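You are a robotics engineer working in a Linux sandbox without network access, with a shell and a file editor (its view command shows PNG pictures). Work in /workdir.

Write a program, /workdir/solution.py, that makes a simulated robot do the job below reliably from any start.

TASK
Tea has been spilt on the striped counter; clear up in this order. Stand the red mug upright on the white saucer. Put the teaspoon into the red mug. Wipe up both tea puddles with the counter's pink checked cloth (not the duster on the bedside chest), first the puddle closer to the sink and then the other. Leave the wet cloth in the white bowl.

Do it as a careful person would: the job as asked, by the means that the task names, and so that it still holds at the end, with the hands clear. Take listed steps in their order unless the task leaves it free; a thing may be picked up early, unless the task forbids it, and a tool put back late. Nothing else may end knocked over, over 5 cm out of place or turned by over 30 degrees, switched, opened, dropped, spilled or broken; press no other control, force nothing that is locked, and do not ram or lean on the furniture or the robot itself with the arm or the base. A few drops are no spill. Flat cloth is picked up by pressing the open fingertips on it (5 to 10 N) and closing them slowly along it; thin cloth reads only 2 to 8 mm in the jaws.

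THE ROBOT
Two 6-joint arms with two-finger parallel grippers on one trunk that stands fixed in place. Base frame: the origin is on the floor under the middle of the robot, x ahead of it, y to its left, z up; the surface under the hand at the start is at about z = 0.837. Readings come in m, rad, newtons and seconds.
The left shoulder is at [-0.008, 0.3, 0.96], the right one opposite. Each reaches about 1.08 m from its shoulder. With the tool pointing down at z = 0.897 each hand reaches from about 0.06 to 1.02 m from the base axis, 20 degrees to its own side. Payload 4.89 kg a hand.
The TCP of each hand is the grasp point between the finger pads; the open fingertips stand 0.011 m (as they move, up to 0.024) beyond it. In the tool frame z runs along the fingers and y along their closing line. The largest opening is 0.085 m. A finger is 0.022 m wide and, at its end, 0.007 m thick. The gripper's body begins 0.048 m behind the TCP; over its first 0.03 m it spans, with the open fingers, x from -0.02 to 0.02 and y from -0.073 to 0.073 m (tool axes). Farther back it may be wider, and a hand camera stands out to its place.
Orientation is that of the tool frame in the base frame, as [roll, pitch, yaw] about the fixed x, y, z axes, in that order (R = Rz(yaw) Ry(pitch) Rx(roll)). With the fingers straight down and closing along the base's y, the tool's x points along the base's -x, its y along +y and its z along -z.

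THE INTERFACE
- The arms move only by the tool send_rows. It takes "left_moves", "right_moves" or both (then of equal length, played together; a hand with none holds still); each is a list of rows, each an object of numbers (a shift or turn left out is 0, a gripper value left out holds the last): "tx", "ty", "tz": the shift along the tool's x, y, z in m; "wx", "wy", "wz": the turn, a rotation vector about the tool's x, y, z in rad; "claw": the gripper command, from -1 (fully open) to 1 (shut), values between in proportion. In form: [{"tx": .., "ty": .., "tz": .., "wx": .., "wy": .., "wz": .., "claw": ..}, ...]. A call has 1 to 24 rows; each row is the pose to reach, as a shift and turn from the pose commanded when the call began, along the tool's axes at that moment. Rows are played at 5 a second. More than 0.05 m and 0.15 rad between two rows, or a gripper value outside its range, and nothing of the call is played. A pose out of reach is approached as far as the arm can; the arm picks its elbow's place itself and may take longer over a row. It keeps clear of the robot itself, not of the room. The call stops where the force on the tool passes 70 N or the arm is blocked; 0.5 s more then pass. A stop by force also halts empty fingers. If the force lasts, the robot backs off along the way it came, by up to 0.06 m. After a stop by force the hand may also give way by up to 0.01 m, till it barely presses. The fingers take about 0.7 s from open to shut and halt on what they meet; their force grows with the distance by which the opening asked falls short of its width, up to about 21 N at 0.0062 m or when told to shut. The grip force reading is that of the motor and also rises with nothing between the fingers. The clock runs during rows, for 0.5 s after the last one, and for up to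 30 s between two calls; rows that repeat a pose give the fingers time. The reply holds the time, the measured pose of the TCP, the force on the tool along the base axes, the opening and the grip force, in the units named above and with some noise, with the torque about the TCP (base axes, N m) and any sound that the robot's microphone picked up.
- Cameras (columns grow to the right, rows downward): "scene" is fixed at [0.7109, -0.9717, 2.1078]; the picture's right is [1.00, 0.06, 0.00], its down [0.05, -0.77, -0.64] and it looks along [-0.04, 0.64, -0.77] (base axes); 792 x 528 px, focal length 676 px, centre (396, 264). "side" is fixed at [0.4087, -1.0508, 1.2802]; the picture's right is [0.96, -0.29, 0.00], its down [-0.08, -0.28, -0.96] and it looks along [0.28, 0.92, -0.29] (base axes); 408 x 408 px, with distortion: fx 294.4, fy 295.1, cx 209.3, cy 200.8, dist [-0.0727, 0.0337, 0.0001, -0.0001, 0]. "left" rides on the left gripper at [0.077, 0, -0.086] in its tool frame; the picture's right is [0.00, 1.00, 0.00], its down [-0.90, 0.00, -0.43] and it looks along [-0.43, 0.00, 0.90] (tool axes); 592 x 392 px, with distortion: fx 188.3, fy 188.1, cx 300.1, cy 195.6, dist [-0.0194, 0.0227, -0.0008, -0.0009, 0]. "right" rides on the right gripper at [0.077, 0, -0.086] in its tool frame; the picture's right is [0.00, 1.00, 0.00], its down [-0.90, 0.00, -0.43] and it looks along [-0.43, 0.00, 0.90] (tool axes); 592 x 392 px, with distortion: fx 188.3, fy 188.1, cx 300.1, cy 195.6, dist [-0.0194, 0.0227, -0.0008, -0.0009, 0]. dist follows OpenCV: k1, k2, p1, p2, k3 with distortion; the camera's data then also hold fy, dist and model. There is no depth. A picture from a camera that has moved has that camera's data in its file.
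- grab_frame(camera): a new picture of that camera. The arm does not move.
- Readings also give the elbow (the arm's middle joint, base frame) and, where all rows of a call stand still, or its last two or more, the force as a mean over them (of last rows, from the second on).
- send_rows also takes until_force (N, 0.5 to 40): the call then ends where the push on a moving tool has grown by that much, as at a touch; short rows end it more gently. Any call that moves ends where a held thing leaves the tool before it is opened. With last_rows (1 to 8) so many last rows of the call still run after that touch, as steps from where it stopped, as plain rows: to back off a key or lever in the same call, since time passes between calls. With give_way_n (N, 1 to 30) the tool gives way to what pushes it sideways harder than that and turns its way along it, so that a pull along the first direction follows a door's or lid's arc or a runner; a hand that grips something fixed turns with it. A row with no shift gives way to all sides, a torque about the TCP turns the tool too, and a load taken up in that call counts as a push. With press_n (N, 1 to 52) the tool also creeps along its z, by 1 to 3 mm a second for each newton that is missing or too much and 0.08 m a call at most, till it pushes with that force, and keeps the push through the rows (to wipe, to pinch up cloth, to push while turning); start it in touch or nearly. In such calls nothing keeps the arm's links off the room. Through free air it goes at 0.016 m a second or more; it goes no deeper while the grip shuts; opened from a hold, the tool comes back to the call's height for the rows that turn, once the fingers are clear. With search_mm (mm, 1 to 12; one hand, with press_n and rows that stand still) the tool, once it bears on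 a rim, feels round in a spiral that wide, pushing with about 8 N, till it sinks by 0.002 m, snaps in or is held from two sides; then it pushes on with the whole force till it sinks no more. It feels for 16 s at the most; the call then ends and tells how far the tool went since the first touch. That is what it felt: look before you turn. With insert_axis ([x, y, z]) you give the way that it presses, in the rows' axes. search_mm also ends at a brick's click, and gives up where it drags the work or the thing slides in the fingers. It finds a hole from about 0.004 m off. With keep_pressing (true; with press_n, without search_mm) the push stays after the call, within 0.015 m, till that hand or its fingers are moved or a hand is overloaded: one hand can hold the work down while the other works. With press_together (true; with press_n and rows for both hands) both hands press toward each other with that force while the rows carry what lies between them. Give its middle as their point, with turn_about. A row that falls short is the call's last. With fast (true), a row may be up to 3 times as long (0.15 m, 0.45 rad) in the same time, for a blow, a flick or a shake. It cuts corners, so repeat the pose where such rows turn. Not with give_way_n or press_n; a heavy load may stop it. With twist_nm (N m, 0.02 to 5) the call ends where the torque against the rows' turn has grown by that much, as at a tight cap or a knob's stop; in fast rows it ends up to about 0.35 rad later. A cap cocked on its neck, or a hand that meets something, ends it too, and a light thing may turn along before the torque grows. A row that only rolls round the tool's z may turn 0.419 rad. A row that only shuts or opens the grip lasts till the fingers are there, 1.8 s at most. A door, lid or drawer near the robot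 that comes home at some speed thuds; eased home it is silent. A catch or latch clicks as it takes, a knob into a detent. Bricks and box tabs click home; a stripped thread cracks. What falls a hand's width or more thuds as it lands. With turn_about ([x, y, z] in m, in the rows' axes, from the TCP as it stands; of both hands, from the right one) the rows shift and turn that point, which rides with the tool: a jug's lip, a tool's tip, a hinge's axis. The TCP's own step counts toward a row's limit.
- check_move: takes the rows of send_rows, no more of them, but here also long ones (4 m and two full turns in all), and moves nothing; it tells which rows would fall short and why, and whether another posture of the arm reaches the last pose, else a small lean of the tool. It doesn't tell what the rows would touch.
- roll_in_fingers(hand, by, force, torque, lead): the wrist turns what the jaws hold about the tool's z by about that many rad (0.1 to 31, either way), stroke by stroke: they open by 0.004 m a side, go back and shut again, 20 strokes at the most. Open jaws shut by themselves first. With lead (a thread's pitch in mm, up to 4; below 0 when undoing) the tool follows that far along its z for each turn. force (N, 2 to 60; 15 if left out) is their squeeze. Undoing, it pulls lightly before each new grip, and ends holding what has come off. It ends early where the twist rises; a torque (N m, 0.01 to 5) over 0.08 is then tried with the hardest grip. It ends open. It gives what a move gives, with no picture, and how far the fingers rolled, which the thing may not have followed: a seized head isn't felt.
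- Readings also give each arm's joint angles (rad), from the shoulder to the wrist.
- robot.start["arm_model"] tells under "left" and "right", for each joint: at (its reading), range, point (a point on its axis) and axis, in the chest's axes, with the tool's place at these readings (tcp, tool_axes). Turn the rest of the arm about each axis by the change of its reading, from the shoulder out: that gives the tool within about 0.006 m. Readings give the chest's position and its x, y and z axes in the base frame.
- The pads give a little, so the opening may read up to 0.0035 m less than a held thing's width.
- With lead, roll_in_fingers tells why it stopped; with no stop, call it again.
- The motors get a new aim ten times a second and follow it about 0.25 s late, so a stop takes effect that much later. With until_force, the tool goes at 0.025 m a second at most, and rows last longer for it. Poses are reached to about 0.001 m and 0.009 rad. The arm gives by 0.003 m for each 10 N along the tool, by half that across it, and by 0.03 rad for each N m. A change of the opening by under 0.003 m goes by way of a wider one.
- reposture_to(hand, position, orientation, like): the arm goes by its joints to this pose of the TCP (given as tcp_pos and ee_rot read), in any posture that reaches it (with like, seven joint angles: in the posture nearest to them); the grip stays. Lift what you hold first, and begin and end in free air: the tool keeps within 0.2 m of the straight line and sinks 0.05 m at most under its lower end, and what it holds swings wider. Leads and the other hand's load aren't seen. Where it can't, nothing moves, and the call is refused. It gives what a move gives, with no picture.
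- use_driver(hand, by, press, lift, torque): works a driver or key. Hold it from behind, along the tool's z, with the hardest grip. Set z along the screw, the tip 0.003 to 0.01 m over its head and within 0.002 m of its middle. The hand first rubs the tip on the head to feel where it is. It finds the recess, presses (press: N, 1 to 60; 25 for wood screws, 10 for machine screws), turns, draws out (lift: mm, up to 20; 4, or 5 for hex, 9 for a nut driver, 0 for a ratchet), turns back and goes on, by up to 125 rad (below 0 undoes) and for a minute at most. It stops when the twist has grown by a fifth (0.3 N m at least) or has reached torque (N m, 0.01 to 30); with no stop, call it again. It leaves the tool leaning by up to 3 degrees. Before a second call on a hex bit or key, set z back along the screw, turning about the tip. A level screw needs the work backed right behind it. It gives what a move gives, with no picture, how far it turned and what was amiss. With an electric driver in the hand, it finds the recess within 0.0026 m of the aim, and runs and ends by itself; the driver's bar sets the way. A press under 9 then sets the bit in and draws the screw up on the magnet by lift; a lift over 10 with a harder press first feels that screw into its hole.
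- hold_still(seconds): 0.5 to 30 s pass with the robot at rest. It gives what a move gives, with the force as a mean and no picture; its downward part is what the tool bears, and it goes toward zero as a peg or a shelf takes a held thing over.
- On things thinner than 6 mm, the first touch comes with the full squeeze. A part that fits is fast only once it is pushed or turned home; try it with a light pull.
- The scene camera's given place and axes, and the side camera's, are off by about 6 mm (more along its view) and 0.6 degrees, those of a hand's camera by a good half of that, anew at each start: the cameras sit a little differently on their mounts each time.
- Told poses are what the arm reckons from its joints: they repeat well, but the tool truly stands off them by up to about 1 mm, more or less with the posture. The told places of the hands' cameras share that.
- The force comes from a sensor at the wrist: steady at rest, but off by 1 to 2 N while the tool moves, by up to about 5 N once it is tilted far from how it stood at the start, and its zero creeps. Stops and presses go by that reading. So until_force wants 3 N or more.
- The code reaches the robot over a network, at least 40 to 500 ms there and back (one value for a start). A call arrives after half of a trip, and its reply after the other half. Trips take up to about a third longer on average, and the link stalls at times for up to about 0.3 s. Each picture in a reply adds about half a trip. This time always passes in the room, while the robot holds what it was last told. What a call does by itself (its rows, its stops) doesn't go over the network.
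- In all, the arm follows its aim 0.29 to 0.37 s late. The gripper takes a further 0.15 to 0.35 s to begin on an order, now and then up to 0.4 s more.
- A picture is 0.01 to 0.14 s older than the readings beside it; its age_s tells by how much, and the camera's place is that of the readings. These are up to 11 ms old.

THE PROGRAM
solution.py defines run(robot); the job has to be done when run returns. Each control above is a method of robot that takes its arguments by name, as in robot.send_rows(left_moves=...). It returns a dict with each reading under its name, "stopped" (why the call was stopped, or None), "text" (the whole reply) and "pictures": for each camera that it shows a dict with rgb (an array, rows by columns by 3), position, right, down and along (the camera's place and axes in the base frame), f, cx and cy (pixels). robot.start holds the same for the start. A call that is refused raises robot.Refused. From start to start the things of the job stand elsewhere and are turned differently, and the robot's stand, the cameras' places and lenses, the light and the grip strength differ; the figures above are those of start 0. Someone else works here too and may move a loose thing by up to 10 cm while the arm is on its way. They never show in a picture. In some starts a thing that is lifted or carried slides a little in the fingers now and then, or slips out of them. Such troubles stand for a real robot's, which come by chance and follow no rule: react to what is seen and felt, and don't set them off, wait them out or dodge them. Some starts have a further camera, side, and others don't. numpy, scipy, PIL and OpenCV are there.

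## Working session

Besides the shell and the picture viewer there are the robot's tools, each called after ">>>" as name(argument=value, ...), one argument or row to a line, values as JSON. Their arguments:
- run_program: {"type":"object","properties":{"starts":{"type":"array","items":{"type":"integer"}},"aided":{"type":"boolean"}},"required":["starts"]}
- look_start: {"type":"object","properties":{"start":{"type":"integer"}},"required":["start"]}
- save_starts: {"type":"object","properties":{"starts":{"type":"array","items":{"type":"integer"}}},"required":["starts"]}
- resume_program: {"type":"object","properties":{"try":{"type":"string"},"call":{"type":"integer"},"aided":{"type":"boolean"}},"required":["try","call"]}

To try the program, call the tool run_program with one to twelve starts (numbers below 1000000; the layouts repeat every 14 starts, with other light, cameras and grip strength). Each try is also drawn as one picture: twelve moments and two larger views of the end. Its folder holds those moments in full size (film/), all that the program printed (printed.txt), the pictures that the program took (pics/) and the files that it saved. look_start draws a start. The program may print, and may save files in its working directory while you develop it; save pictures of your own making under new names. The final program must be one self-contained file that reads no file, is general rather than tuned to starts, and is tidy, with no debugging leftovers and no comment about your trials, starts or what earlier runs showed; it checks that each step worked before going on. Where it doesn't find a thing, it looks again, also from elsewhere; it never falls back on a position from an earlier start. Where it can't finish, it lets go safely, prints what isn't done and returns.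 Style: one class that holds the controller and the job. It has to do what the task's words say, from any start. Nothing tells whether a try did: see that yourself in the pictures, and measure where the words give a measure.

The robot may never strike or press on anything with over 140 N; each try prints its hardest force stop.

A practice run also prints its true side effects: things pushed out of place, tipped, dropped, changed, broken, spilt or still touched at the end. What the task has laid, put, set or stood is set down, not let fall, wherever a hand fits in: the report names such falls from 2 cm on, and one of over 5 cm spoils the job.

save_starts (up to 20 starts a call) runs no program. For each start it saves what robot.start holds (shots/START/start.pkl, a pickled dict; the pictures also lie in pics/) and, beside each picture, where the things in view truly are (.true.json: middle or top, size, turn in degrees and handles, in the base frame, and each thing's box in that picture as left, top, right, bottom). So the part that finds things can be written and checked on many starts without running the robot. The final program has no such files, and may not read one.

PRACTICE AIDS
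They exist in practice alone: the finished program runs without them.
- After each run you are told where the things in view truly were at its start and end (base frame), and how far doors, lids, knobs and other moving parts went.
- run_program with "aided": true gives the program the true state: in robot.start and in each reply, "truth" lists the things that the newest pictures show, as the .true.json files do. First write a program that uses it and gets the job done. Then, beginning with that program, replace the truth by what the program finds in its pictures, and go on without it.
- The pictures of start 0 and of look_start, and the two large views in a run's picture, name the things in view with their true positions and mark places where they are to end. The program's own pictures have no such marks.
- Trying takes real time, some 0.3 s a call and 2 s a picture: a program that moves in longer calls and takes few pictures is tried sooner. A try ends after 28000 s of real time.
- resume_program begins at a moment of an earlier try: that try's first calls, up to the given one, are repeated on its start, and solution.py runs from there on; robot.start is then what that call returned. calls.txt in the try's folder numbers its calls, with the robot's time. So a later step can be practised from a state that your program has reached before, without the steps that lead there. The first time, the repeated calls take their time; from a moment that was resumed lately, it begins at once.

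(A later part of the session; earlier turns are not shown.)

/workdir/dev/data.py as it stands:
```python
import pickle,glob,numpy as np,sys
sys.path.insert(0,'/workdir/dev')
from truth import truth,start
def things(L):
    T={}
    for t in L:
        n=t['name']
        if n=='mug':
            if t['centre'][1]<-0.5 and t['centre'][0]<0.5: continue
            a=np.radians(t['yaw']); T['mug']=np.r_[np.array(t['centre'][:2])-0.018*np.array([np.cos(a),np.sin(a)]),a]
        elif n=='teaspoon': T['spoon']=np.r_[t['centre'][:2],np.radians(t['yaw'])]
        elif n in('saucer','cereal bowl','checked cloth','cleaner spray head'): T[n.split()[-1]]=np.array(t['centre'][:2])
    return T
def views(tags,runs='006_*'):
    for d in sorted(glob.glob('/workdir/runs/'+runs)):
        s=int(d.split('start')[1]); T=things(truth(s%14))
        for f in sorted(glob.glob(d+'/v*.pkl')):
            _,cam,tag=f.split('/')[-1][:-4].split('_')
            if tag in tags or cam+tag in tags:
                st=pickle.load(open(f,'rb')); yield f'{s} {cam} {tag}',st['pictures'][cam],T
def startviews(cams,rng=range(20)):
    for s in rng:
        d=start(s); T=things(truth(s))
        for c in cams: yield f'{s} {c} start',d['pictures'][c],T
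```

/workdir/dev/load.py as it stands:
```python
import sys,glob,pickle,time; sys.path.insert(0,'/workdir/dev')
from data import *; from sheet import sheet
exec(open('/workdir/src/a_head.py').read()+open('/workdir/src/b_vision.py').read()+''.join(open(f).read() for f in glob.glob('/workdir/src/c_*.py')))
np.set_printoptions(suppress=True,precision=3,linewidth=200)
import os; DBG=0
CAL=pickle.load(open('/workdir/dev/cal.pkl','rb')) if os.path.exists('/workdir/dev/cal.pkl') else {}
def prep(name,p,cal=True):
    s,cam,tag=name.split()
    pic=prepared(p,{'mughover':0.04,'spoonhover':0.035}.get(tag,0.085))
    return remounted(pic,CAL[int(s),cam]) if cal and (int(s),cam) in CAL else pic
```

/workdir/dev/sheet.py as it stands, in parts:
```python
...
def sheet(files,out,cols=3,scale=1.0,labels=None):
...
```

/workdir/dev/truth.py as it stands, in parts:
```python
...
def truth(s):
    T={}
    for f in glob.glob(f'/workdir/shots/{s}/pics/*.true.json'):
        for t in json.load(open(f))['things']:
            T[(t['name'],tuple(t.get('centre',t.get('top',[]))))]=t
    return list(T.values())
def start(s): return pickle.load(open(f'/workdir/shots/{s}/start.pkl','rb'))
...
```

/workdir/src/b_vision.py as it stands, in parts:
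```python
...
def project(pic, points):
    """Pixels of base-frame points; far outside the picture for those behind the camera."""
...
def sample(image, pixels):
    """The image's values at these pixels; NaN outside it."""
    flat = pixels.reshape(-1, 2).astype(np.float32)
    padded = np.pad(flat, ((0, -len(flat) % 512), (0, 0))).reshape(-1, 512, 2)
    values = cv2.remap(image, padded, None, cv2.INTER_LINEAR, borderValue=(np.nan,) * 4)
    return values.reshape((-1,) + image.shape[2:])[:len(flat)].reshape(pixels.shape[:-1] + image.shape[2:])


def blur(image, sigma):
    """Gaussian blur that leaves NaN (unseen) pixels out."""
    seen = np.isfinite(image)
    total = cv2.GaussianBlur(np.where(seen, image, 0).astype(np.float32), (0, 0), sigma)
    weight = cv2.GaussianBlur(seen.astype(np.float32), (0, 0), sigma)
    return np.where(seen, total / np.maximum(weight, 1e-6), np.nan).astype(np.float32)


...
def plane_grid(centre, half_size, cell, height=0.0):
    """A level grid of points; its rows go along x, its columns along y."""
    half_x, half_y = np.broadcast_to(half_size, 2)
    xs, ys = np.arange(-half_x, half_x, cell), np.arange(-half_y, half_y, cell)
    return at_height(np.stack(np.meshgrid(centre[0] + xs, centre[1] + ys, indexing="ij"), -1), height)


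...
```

View /workdir/start0/pics/000_scene.png

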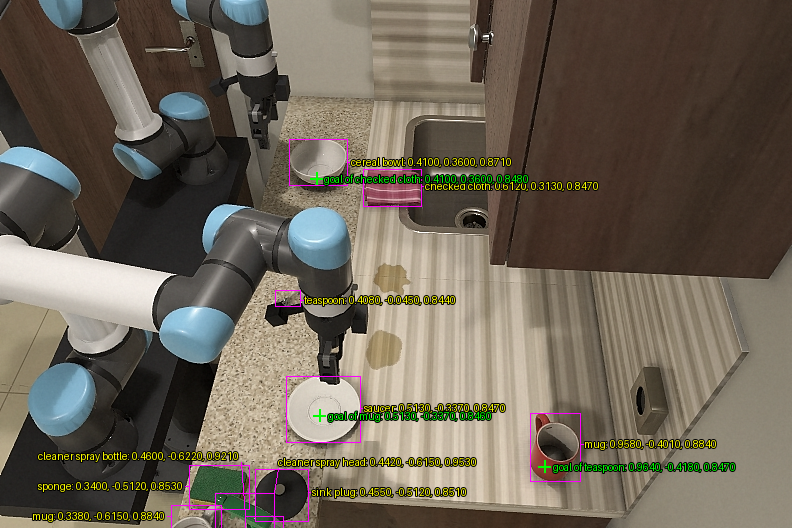

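```bash
cd /workdir; cat solution.py | sed -n 45,200p; cat dev/t1.py; cat dev/t_spoon.py dev/t_cal.py dev/t_dish.py; ls runs/006_start1 runs/003_start0 runs/004_start0 runs/005_start0; nproc; python3 - <<'E'
import sys; sys.path.insert(0,'dev')
from data import *
np.set_printoptions(suppress=True,precision=3,linewidth=200)
for s in range(14):
    T=things(truth(s)); d=start(s)
    print(s,{k:np.round(v,2).tolist() for k,v in T.items()}, np.round(d['left_tcp_pos'],2), np.round(d['right_tcp_pos'],2))
E
```

```text
        s.st={**s.st,**s.robot.grab_frame(camera=cam)}
        pickle.dump(s.st,open('v%02d_%s_%s.pkl'%(s.n,cam,tag),'wb')); s.n+=1
        return s.st['pictures'][cam]
    def true(s,name,st=None):
        L=[t for t in (st or s.st).get('truth',[]) if t['name']==name]
        return max(L,key=lambda t:t['centre'][1]) if L else None
def run(robot):
    c=C(robot); c.log=lambda *a:None
    T={}
    def look(h,tag):
        c.look(h,tag)
        for n in ('mug','saucer','teaspoon','cereal bowl','checked cloth'):
            t=c.true(n)
            if t and (n!='mug' or t['centre'][0]>0.5):
                if n in T and T[n]['centre']!=t['centre']: print('moved',n,tag,T[n]['centre'],t['centre'])
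                T[n]=t
    go=lambda h,*w,**k:c.go(h,*w,v=0.24,**k)
    go('left',[0.58,0.36,1.2,0,0.4]); look('left','far')
    go('left',[0.52,0.36,1.22,0,-0.05]); look('left','near')
    go('right',[0.56,-0.47,1.22,0,0]); look('right','near1')
    go('right',[0.52,-0.27,1.22,0,-0.1]); look('right','near2')
    go('right',[0.64,-0.22,1.2,0,0.45]); look('right','far')
    m=T['mug']; a=rad(m['yaw']); M=np.array(m['centre'][:2])-0.018*np.array([np.cos(a),np.sin(a)])
    d=M-[0.06,-0.42]; az=np.arctan2(d[1],d[0]); u=d/np.linalg.norm(d); v=np.array([-u[1],u[0]])
    lean=float(np.clip((np.linalg.norm(d)-0.84)*4.2,0,0.8))
    go('right',[*(M-0.07*u),1.06,az,lean*0.7]); look('right','mug')
    go('right',[*(M+0.04*v),0.98,az,lean],w=0.04); look('right','mughover')
    S=np.array(T['saucer']['centre'][:2])
    go('right',[*(M-0.07*u),1.06,az,lean*0.7],[S[0]+0.07,S[1],1.05,0,-0.15],w=0.085); look('right','saucer')
    go('right',[0.53,0.03,1.08,0,-0.25]); look('right','spoonfar')
    t=T['teaspoon']; P=np.array(t['centre'][:2]); yaw=np.clip(wrap(rad(t['yaw'])+np.pi-0.6),-2.7,2.7)+0.6
    u=np.array([np.cos(yaw),np.sin(yaw)])
    go('right',[*(P+0.05*u),1.0,yaw,-0.1]); look('right','spoon')
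    go('right',[*(P+0.04*u),0.90,yaw,-0.3],w=0.035); look('right','spoonhover')
    go('right',[*(P+0.04*u),1.05,yaw,0],[0.56,-0.4,1.2,0,0],w=0.085)
    B=np.array(T['cereal bowl']['centre'][:2]); K=np.array(T['checked cloth']['centre'][:2])
    go('left',[B[0]+0.07,B[1],1.05,0,-0.15]); look('left','bowl')
    go('left',[K[0]+0.03,K[1]-0.37,1.05,0,0]); look('left','puddles')
import pickle,sys,glob; sys.path.insert(0,'dev')
from cam import *; from sheet import sheet; from truth import *
L=[]
for s,cam,h in ((0,'side','right'),(4,'side','right'),(8,'side','right'),(5,'side','right')):
    d=start(s); p=d['pictures'][cam]; t=np.array(d[h+'_tcp_pos'])
    v=t-p['position']; print(np.degrees(np.arctan2(v[0],v[1])))
    Zs,Xs=np.meshgrid(np.arange(0.36,-0.04,-0.0005),np.arange(-0.2,0.12,0.0005),indexing='ij')
    uv=project(p,t+np.stack([Xs,0*Xs,Zs],-1)).astype(np.float32)
    o=cv2.remap(p['rgb'],uv[...,0],uv[...,1],cv2.INTER_CUBIC); o=(255*(o/255)**0.6).astype(np.uint8)
    for x in np.arange(-0.2,0.12,0.02):
        for z in np.arange(-0.04,0.36,0.02): cv2.circle(o,(int(round((x+.2)/.0005)),int(round((0.36-z)/.0005))),2,(255,0,0) if abs(x)<1e-6 or abs(round(z,3)*10%1)<1e-6 else (0,255,0),-1)
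    L.append(o)
sheet(L[:3],'dev/a.png',3)
def ray(p,u,v):
    d=p['along']+p['right']*(u-p['cx'])/p['f']+p['down']*(v-p['cy'])/p['f']; return p['position'],d/np.linalg.norm(d)
R=[ray(start(1)['pictures']['scene'],602,329),ray(start(10)['pictures']['scene'],1353-792,755-528),ray(start(11)['pictures']['scene'],506,1337-1056)]
A=sum(np.eye(3)-np.outer(d,d) for o,d in R); b=sum((np.eye(3)-np.outer(d,d))@o for o,d in R); print(np.linalg.solve(A,b))
from load import *
import load; load.DBG=1
ROWS=[]
def one(vs,near,within):
    T=vs[0][2]; f,m,X=find_spoon([prep(n,p) for n,p,_ in vs],T['spoon'][:2] if near is None else near,within)
    d=norm(f[:,:2]-T['spoon'][:2]); ok=(d<0.015)&(abs(wrap(f[:,2]-T['spoon'][2]))<0.15)
    ROWS.extend(np.c_[ok,m,X])
    if not ok.any(): return '(MISS %s %.2f)'%(vs[0][0],m.max())
    k=np.where(ok,m,-9).argmax()
    return '(%.0f %.0f %.0f° %.2f/%.2f)'%(*(f[k,:2]-T['spoon'][:2])*1000,np.degrees(wrap(f[k,2]-T['spoon'][2])),m[k],m[~ok].max())
for tag in ['spoonfar','spoon','spoonhover']:
    t=time.time(); print(tag,*[one([v],None,0.16) for v in views([tag])],time.time()-t)
t=time.time(); print('multi',*[one(list(views(['spoonfar','near2','leftnear'],f'006_start{s}')),(0.5,0),(0.25,0.45)) for s in range(1,9)],time.time()-t)
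print(*[one([v],(0.5,0),(0.25,0.45)) for v in startviews(['left'],range(40))])
from load import *
import load; load.DBG=1
for s in range(1,9):
  for cam,tags in (('right',['near2','saucer','spoonfar','spoon','rightfar']),('left',['leftfar','leftnear','puddles','bowl'])):
    t=time.time(); P=[prep(n,p,False) for n,p,T in views(tags,f'006_start{s}')]
    e=mount_error(P); CAL[s,cam]=e; print(s,cam,e[:3]*1000,np.degrees(e[3:]),'%.2f'%(time.time()-t))
pickle.dump(CAL,open('/workdir/dev/cal.pkl','wb'))
from load import *
for thing,h,tags in (('saucer',SAUCER_HEIGHT,['near1','near2','saucer','spoonfar','leftnear']),('bowl',BOWL_HEIGHT,['leftnear','bowl','near2'])):
  for tag in tags:
    out=[]
    for n,p,T in views([tag]):
      m=find_dish(prep(n,p),h); out.append('None' if m is None else '(%.0f %.0f | %.2f %d)'%(*(m[:2]-T[thing][:2])*1000,*m[2:]))
    print(thing,tag,*out)
for thing,h,c in (('saucer',SAUCER_HEIGHT,'right'),('bowl',BOWL_HEIGHT,'left')):
    out=[]
    for n,p,T in startviews([c],range(40)):
      t=time.time(); m=find_dish(prep(n,p),h); out.append('None' if m is None else '(%.0f %.0f | %.2f %d)'%(*(m[:2]-T[thing][:2])*1000,*m[2:]))
    print(thing,*out,time.time()-t)
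runs/003_start0:
calls.txt
film
film.png
pics
printed.txt
solution.py
v00_left_survey.pkl
v01_right_survey.pkl
v02_right_mug.pkl
v03_right_saucer.pkl
v04_right_spoon.pkl
v05_right_spoon.pkl
v06_left_cloth.pkl
v07_left_cloth.pkl
v08_left_cloth.pkl
v09_scene_.pkl
v10_left_cloth.pkl
v11_scene_.pkl
v12_side_.pkl
v13_right_.pkl

runs/004_start0:
calls.txt
film
film.png
pics
printed.txt
solution.py
v00_right_.pkl
v01_right_.pkl
v02_left_.pkl
v03_right_.pkl
v04_left_.pkl
v05_right_.pkl
v06_left_.pkl
v07_scene_.pkl
v08_left_.pkl
v09_left_.pkl
v10_scene_.pkl
v11_left_.pkl

runs/005_start0:
calls.txt
film
film.png
pics
printed.txt
solution.py
v00_right_.pkl
v01_right_.pkl
v02_right_.pkl
v03_right_.pkl
v04_right_.pkl
v05_left_.pkl

runs/006_start1:
calls.txt
film
film.png
pics
printed.txt
solution.py
v00_left_far.pkl
v01_left_near.pkl
v02_right_near1.pkl
v03_right_near2.pkl
v04_right_far.pkl
v05_right_mug.pkl
v06_right_mughover.pkl
v07_right_saucer.pkl
v08_right_spoonfar.pkl
v09_right_spoon.pkl
v10_right_spoonhover.pkl
v11_left_bowl.pkl
v12_left_puddles.pkl
2
0 {'mug': [0.96, -0.42, 1.9], 'saucer': [0.51, -0.34], 'spoon': [0.41, -0.04, -2.25], 'cloth': [0.61, 0.31], 'bowl': [0.41, 0.36], 'head': [0.44, -0.62]} [0.38 0.08 1.22] [ 0.57 -0.41  1.18]
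1 {'mug': [0.87, -0.37, -0.52], 'saucer': [0.39, -0.2], 'spoon': [0.44, 0.11, -2.83], 'cloth': [0.66, 0.36], 'bowl': [0.41, 0.4], 'head': [0.49, -0.57]} [0.55 0.23 1.19] [ 0.49 -0.27  1.17]
2 {'mug': [0.82, -0.05, -1.59], 'saucer': [0.44, -0.17], 'spoon': [0.52, 0.25, 1.13], 'cloth': [0.66, 0.41], 'bowl': [0.48, 0.43], 'head': [0.49, -0.53]} [0.42 0.22 1.25] [ 0.45 -0.14  1.24]
3 {'mug': [1.05, -0.17, 2.98], 'saucer': [0.45, -0.13], 'spoon': [0.45, 0.14, -0.16], 'cloth': [0.71, 0.41], 'bowl': [0.48, 0.45], 'head': [0.54, -0.54]} [0.58 0.33 1.17] [ 0.38 -0.59  1.25]
4 {'mug': [0.98, -0.29, 1.34], 'saucer': [0.45, -0.2], 'spoon': [0.34, 0.05, 2.6], 'cloth': [0.61, 0.31], 'bowl': [0.35, 0.32], 'head': [0.44, -0.59]} [0.45 0.13 1.23] [ 0.55 -0.31  1.17]
5 {'mug': [0.85, -0.21, -0.19], 'saucer': [0.48, -0.31], 'spoon': [0.52, -0.04, 1.4], 'cloth': [0.66, 0.31], 'bowl': [0.45, 0.36], 'head': [0.49, -0.63]} [0.53 0.18 1.15] [ 0.51 -0.23  1.15]
6 {'mug': [0.83, -0.09, 0.91], 'saucer': [0.47, -0.37], 'spoon': [0.53, -0.09, 1.29], 'cloth': [0.66, 0.31], 'bowl': [0.42, 0.37], 'head': [0.49, -0.63]} [0.44 0.17 1.24] [ 0.51 -0.22  1.19]
7 {'mug': [0.96, -0.4, -2.71], 'saucer': [0.58, -0.3], 'spoon': [0.44, 0.06, -2.72], 'cloth': [0.66, 0.36], 'bowl': [0.38, 0.26], 'head': [0.49, -0.58]} [0.45 0.15 1.21] [ 0.43 -0.2   1.25]
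8 {'mug': [0.95, -0.12, -0.52], 'saucer': [0.46, -0.3], 'spoon': [0.39, 0.05, -2.15], 'cloth': [0.66, 0.41], 'bowl': [0.48, 0.44]} [0.49 0.27 1.24] [ 0.37 -0.12  1.25]
9 {'mug': [0.84, -0.36, -2.43], 'saucer': [0.42, -0.17], 'spoon': [0.44, 0.0, 0.56], 'cloth': [0.66, 0.31], 'bowl': [0.43, 0.41], 'head': [0.49, -0.63]} [0.54 0.14 1.15] [ 0.48 -0.29  1.16]
10 {'mug': [0.97, -0.39, 0.59], 'saucer': [0.47, -0.29], 'spoon': [0.39, 0.01, -0.89], 'cloth': [0.66, 0.36], 'bowl': [0.43, 0.29], 'head': [0.49, -0.61]} [0.56 0.2  1.16] [ 0.54 -0.28  1.2 ]
11 {'mug': [0.82, -0.39, -0.31], 'saucer': [0.39, -0.3], 'spoon': [0.49, 0.12, 2.22], 'cloth': [0.66, 0.36], 'bowl': [0.46, 0.36], 'head': [0.52, -0.63]} [0.56 0.26 1.18] [ 0.61 -0.38  1.16]
12 {'mug': [0.75, -0.33, -1.01], 'saucer': [0.46, -0.23], 'spoon': [0.52, 0.09, 1.17], 'cloth': [0.71, 0.41], 'bowl': [0.52, 0.4], 'head': [0.54, -0.54]} [0.6  0.33 1.16] [ 0.52 -0.2   1.16]
13 {'mug': [0.69, -0.27, -1.83], 'saucer': [0.49, -0.24], 'spoon': [0.46, -0.02, 0.0], 'cloth': [0.66, 0.41], 'bowl': [0.45, 0.38], 'head': [0.52, -0.58]} [0.52 0.21 1.16] [ 0.53 -0.17  1.15]
```

```bash
cd /workdir/dev; cat > t_v.py <<'E'
from load import *
L=[];N=[]
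for n,p,T in views(['leftfar','puddles','near2'],'006_start[1357]'):
    L.append(p['rgb']);N.append(n)
sheet(L,'a.png',3,labels=N)
E
python3 t_v.py
```

```text
(no output)
```

View /workdir/dev/a.png

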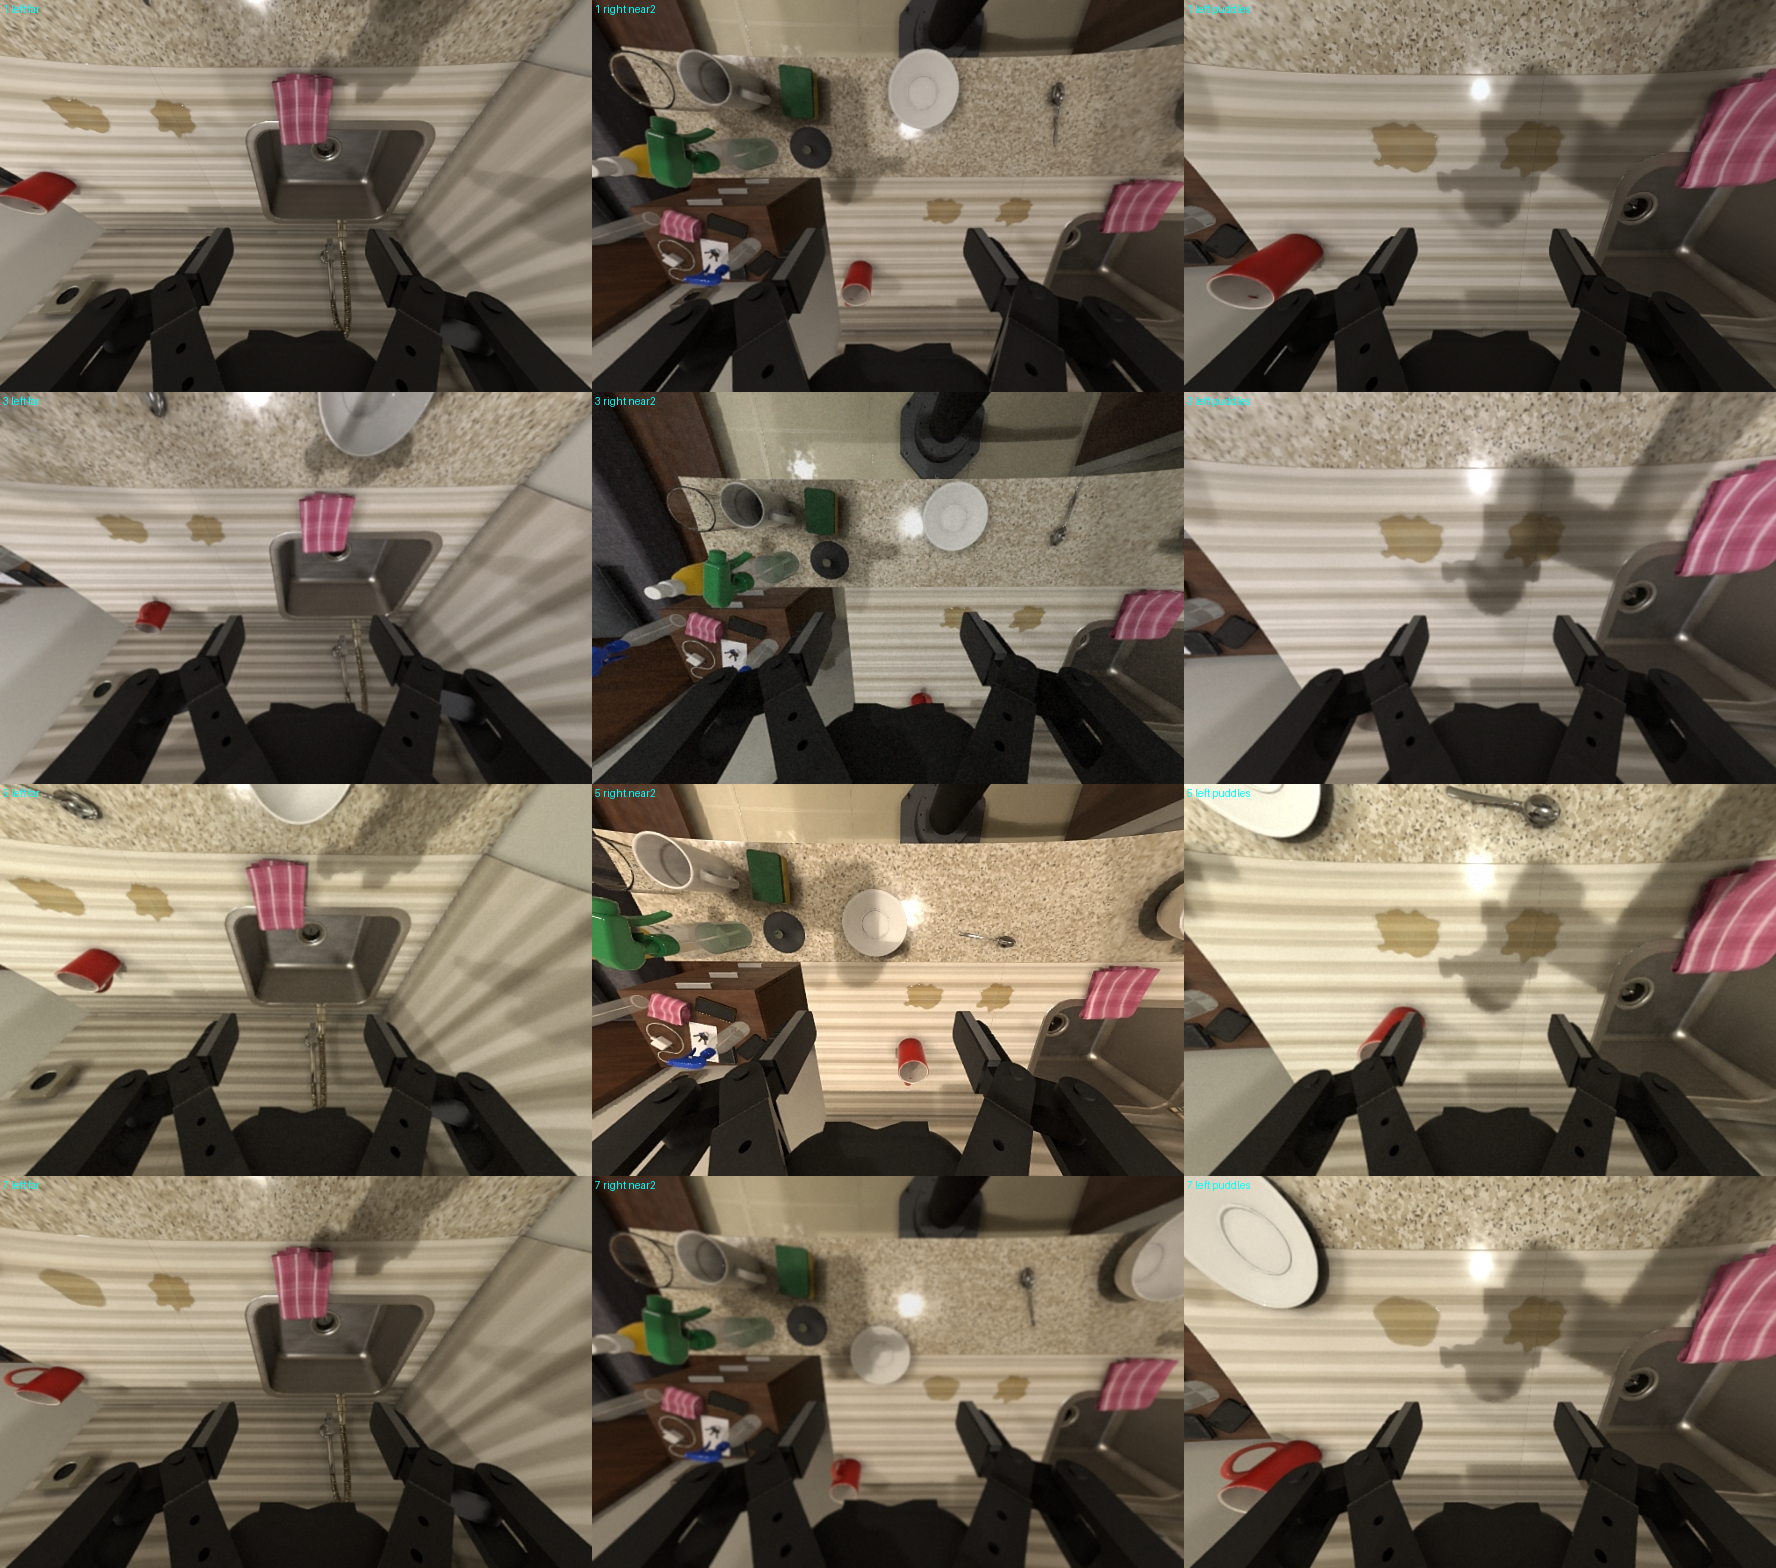

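```bash
cd /workdir/dev; cat > t_v.py <<'E'
from load import *
L=[];N=[]
g=plane_grid((0.7,0.05),(0.4,0.65),0.003)
def im(a,lo,hi): return np.dstack([np.uint8(np.clip((np.nan_to_num(a,nan=lo)-lo)/(hi-lo),0,1)*255)]*3)
for n,p,T in views(['leftfar','puddles','near2'],'006_start[35]'):
    pic=prep(n,p); top=sample(blur(pic['tone'],0.7),project(pic,g))
    r,gr,b=np.moveaxis(top,-1,0)
    L+= [im(gr-b,-0.1,0.5),im(r-gr,-0.2,0.6),im(gr,-1.8,0.3),im(np.abs(gr-blur(gr,2)),0,0.1)];N+=[n,'r-g','g','hp']
sheet(L,'a.png',4,labels=N)
for n,p,T in views(['leftfar','puddles','near2']):
    pic=prep(n,p)
    o=[]
    for d in ((0.01,-0.29),(0.01,-0.49),(0,0),(0.01,-0.39),(0.25,0.1)):
        gg=plane_grid(T['cloth']+d,0.02,0.003); top=sample(pic['tone'],project(pic,gg)).reshape(-1,3)
        r,gr,b=np.nanmean(top,0); o.append('(g %.2f r-g %.2f g-b %.2f)'%(gr,r-gr,gr-b))
    print(n,*o)
E
python3 t_v.py 2>&1 | grep -v Warn
```

```text
  r,gr,b=np.nanmean(top,0); o.append('(g %.2f r-g %.2f g-b %.2f)'%(gr,r-gr,gr-b))
1 left far (g -0.22 r-g 0.08 g-b 0.20) (g -0.11 r-g 0.07 g-b 0.18) (g -0.57 r-g 0.47 g-b -0.28) (g 0.16 r-g -0.01 g-b -0.02) (g -0.99 r-g 0.03 g-b 0.04)
1 right near2 (g -0.20 r-g 0.07 g-b 0.17) (g -0.13 r-g 0.06 g-b 0.15) (g -0.58 r-g 0.45 g-b -0.30) (g 0.14 r-g -0.01 g-b -0.05) (g -1.02 r-g 0.03 g-b 0.01)
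1 left puddles (g -0.72 r-g 0.09 g-b 0.20) (g -0.26 r-g 0.07 g-b 0.18) (g -0.64 r-g 0.47 g-b -0.28) (g -0.04 r-g 0.00 g-b -0.01) (g -1.23 r-g 0.04 g-b 0.05)
2 left far (g -0.21 r-g 0.08 g-b 0.21) (g -0.16 r-g 0.06 g-b 0.20) (g -0.59 r-g 0.48 g-b -0.28) (g 0.12 r-g -0.00 g-b -0.01) (g -0.96 r-g 0.04 g-b 0.05)
2 right near2 (g -0.20 r-g 0.07 g-b 0.18) (g -0.14 r-g 0.06 g-b 0.16) (g -0.47 r-g 0.42 g-b -0.29) (g 0.13 r-g -0.01 g-b -0.05) (g -1.04 r-g 0.03 g-b 0.01)
2 left puddles (g -0.94 r-g 0.10 g-b 0.23) (g -0.21 r-g 0.06 g-b 0.19) (g -0.51 r-g 0.45 g-b -0.27) (g -0.01 r-g 0.00 g-b -0.01) (g -1.11 r-g 0.04 g-b 0.04)
3 left far (g -0.30 r-g 0.08 g-b 0.21) (g -0.25 r-g 0.07 g-b 0.19) (g -0.51 r-g 0.48 g-b -0.28) (g 0.03 r-g -0.00 g-b -0.01) (g -0.89 r-g 0.04 g-b 0.04)
3 right near2 (g -0.19 r-g 0.07 g-b 0.18) (g nan r-g nan g-b nan) (g -0.54 r-g 0.44 g-b -0.30) (g 0.17 r-g -0.01 g-b -0.05) (g -0.95 r-g 0.02 g-b 0.02)
3 left puddles (g -0.93 r-g 0.09 g-b 0.22) (g -0.22 r-g 0.06 g-b 0.18) (g -0.52 r-g 0.45 g-b -0.27) (g 0.01 r-g -0.00 g-b -0.01) (g -1.11 r-g 0.04 g-b 0.04)
4 left far (g -0.22 r-g 0.08 g-b 0.23) (g -0.16 r-g 0.06 g-b 0.20) (g -0.62 r-g 0.49 g-b -0.28) (g 0.10 r-g -0.00 g-b -0.00) (g -0.91 r-g 0.04 g-b 0.05)
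4 right near2 (g -0.15 r-g 0.06 g-b 0.19) (g -0.10 r-g 0.05 g-b 0.17) (g -0.53 r-g 0.45 g-b -0.28) (g 0.15 r-g -0.03 g-b -0.03) (g -0.97 r-g 0.03 g-b 0.03)
4 left puddles (g -0.70 r-g 0.09 g-b 0.22) (g -0.24 r-g 0.06 g-b 0.20) (g -0.63 r-g 0.46 g-b -0.26) (g 0.01 r-g -0.00 g-b -0.00) (g -1.09 r-g 0.04 g-b 0.05)
5 left far (g -0.15 r-g 0.06 g-b 0.20) (g -0.11 r-g 0.06 g-b 0.20) (g -0.57 r-g 0.46 g-b -0.27) (g 0.16 r-g -0.01 g-b -0.01) (g -0.94 r-g 0.03 g-b 0.05)
5 right near2 (g -0.17 r-g 0.06 g-b 0.19) (g -0.11 r-g 0.05 g-b 0.17) (g -0.56 r-g 0.45 g-b -0.29) (g 0.15 r-g -0.01 g-b -0.03) (g -0.90 r-g 0.03 g-b 0.03)
5 left puddles (g -0.71 r-g 0.09 g-b 0.21) (g -0.23 r-g 0.06 g-b 0.19) (g -0.66 r-g 0.45 g-b -0.26) (g 0.01 r-g -0.00 g-b -0.01) (g -1.17 r-g 0.04 g-b 0.05)
6 left far (g -0.14 r-g 0.06 g-b 0.19) (g -0.13 r-g 0.05 g-b 0.19) (g -0.56 r-g 0.47 g-b -0.29) (g 0.16 r-g -0.02 g-b -0.02) (g -0.90 r-g 0.04 g-b 0.04)
6 right near2 (g -0.18 r-g 0.06 g-b 0.20) (g -0.11 r-g 0.05 g-b 0.17) (g -0.59 r-g 0.46 g-b -0.29) (g 0.16 r-g -0.01 g-b -0.03) (g -0.96 r-g 0.03 g-b 0.03)
6 left puddles (g -0.70 r-g 0.09 g-b 0.21) (g -0.22 r-g 0.06 g-b 0.19) (g -0.69 r-g 0.48 g-b -0.27) (g 0.03 r-g 0.00 g-b -0.01) (g -1.18 r-g 0.04 g-b 0.06)
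7 left far (g -0.20 r-g 0.07 g-b 0.21) (g -0.14 r-g 0.05 g-b 0.18) (g -0.60 r-g 0.48 g-b -0.29) (g 0.12 r-g -0.01 g-b -0.02) (g -0.98 r-g 0.04 g-b 0.04)
7 right near2 (g -0.18 r-g 0.06 g-b 0.19) (g -0.12 r-g 0.05 g-b 0.17) (g -0.52 r-g 0.43 g-b -0.28) (g 0.15 r-g -0.01 g-b -0.04) (g -1.02 r-g 0.04 g-b 0.03)
7 left puddles (g -0.74 r-g 0.09 g-b 0.22) (g -0.25 r-g 0.06 g-b 0.20) (g -0.60 r-g 0.46 g-b -0.26) (g -0.01 r-g 0.00 g-b -0.00) (g -1.21 r-g 0.04 g-b 0.05)
8 left far (g -0.23 r-g 0.07 g-b 0.19) (g -0.15 r-g 0.06 g-b 0.18) (g -0.62 r-g 0.48 g-b -0.29) (g 0.12 r-g -0.01 g-b -0.02) (g -1.02 r-g 0.03 g-b 0.03)
8 right near2 (g -0.22 r-g 0.07 g-b 0.18) (g -0.16 r-g 0.06 g-b 0.16) (g -0.50 r-g 0.42 g-b -0.29) (g 0.12 r-g -0.02 g-b -0.04) (g -1.11 r-g 0.03 g-b 0.02)
8 left puddles (g -0.95 r-g 0.09 g-b 0.23) (g -0.25 r-g 0.07 g-b 0.19) (g -0.64 r-g 0.45 g-b -0.27) (g -0.01 r-g -0.00 g-b -0.01) (g -1.27 r-g 0.05 g-b 0.05)
```

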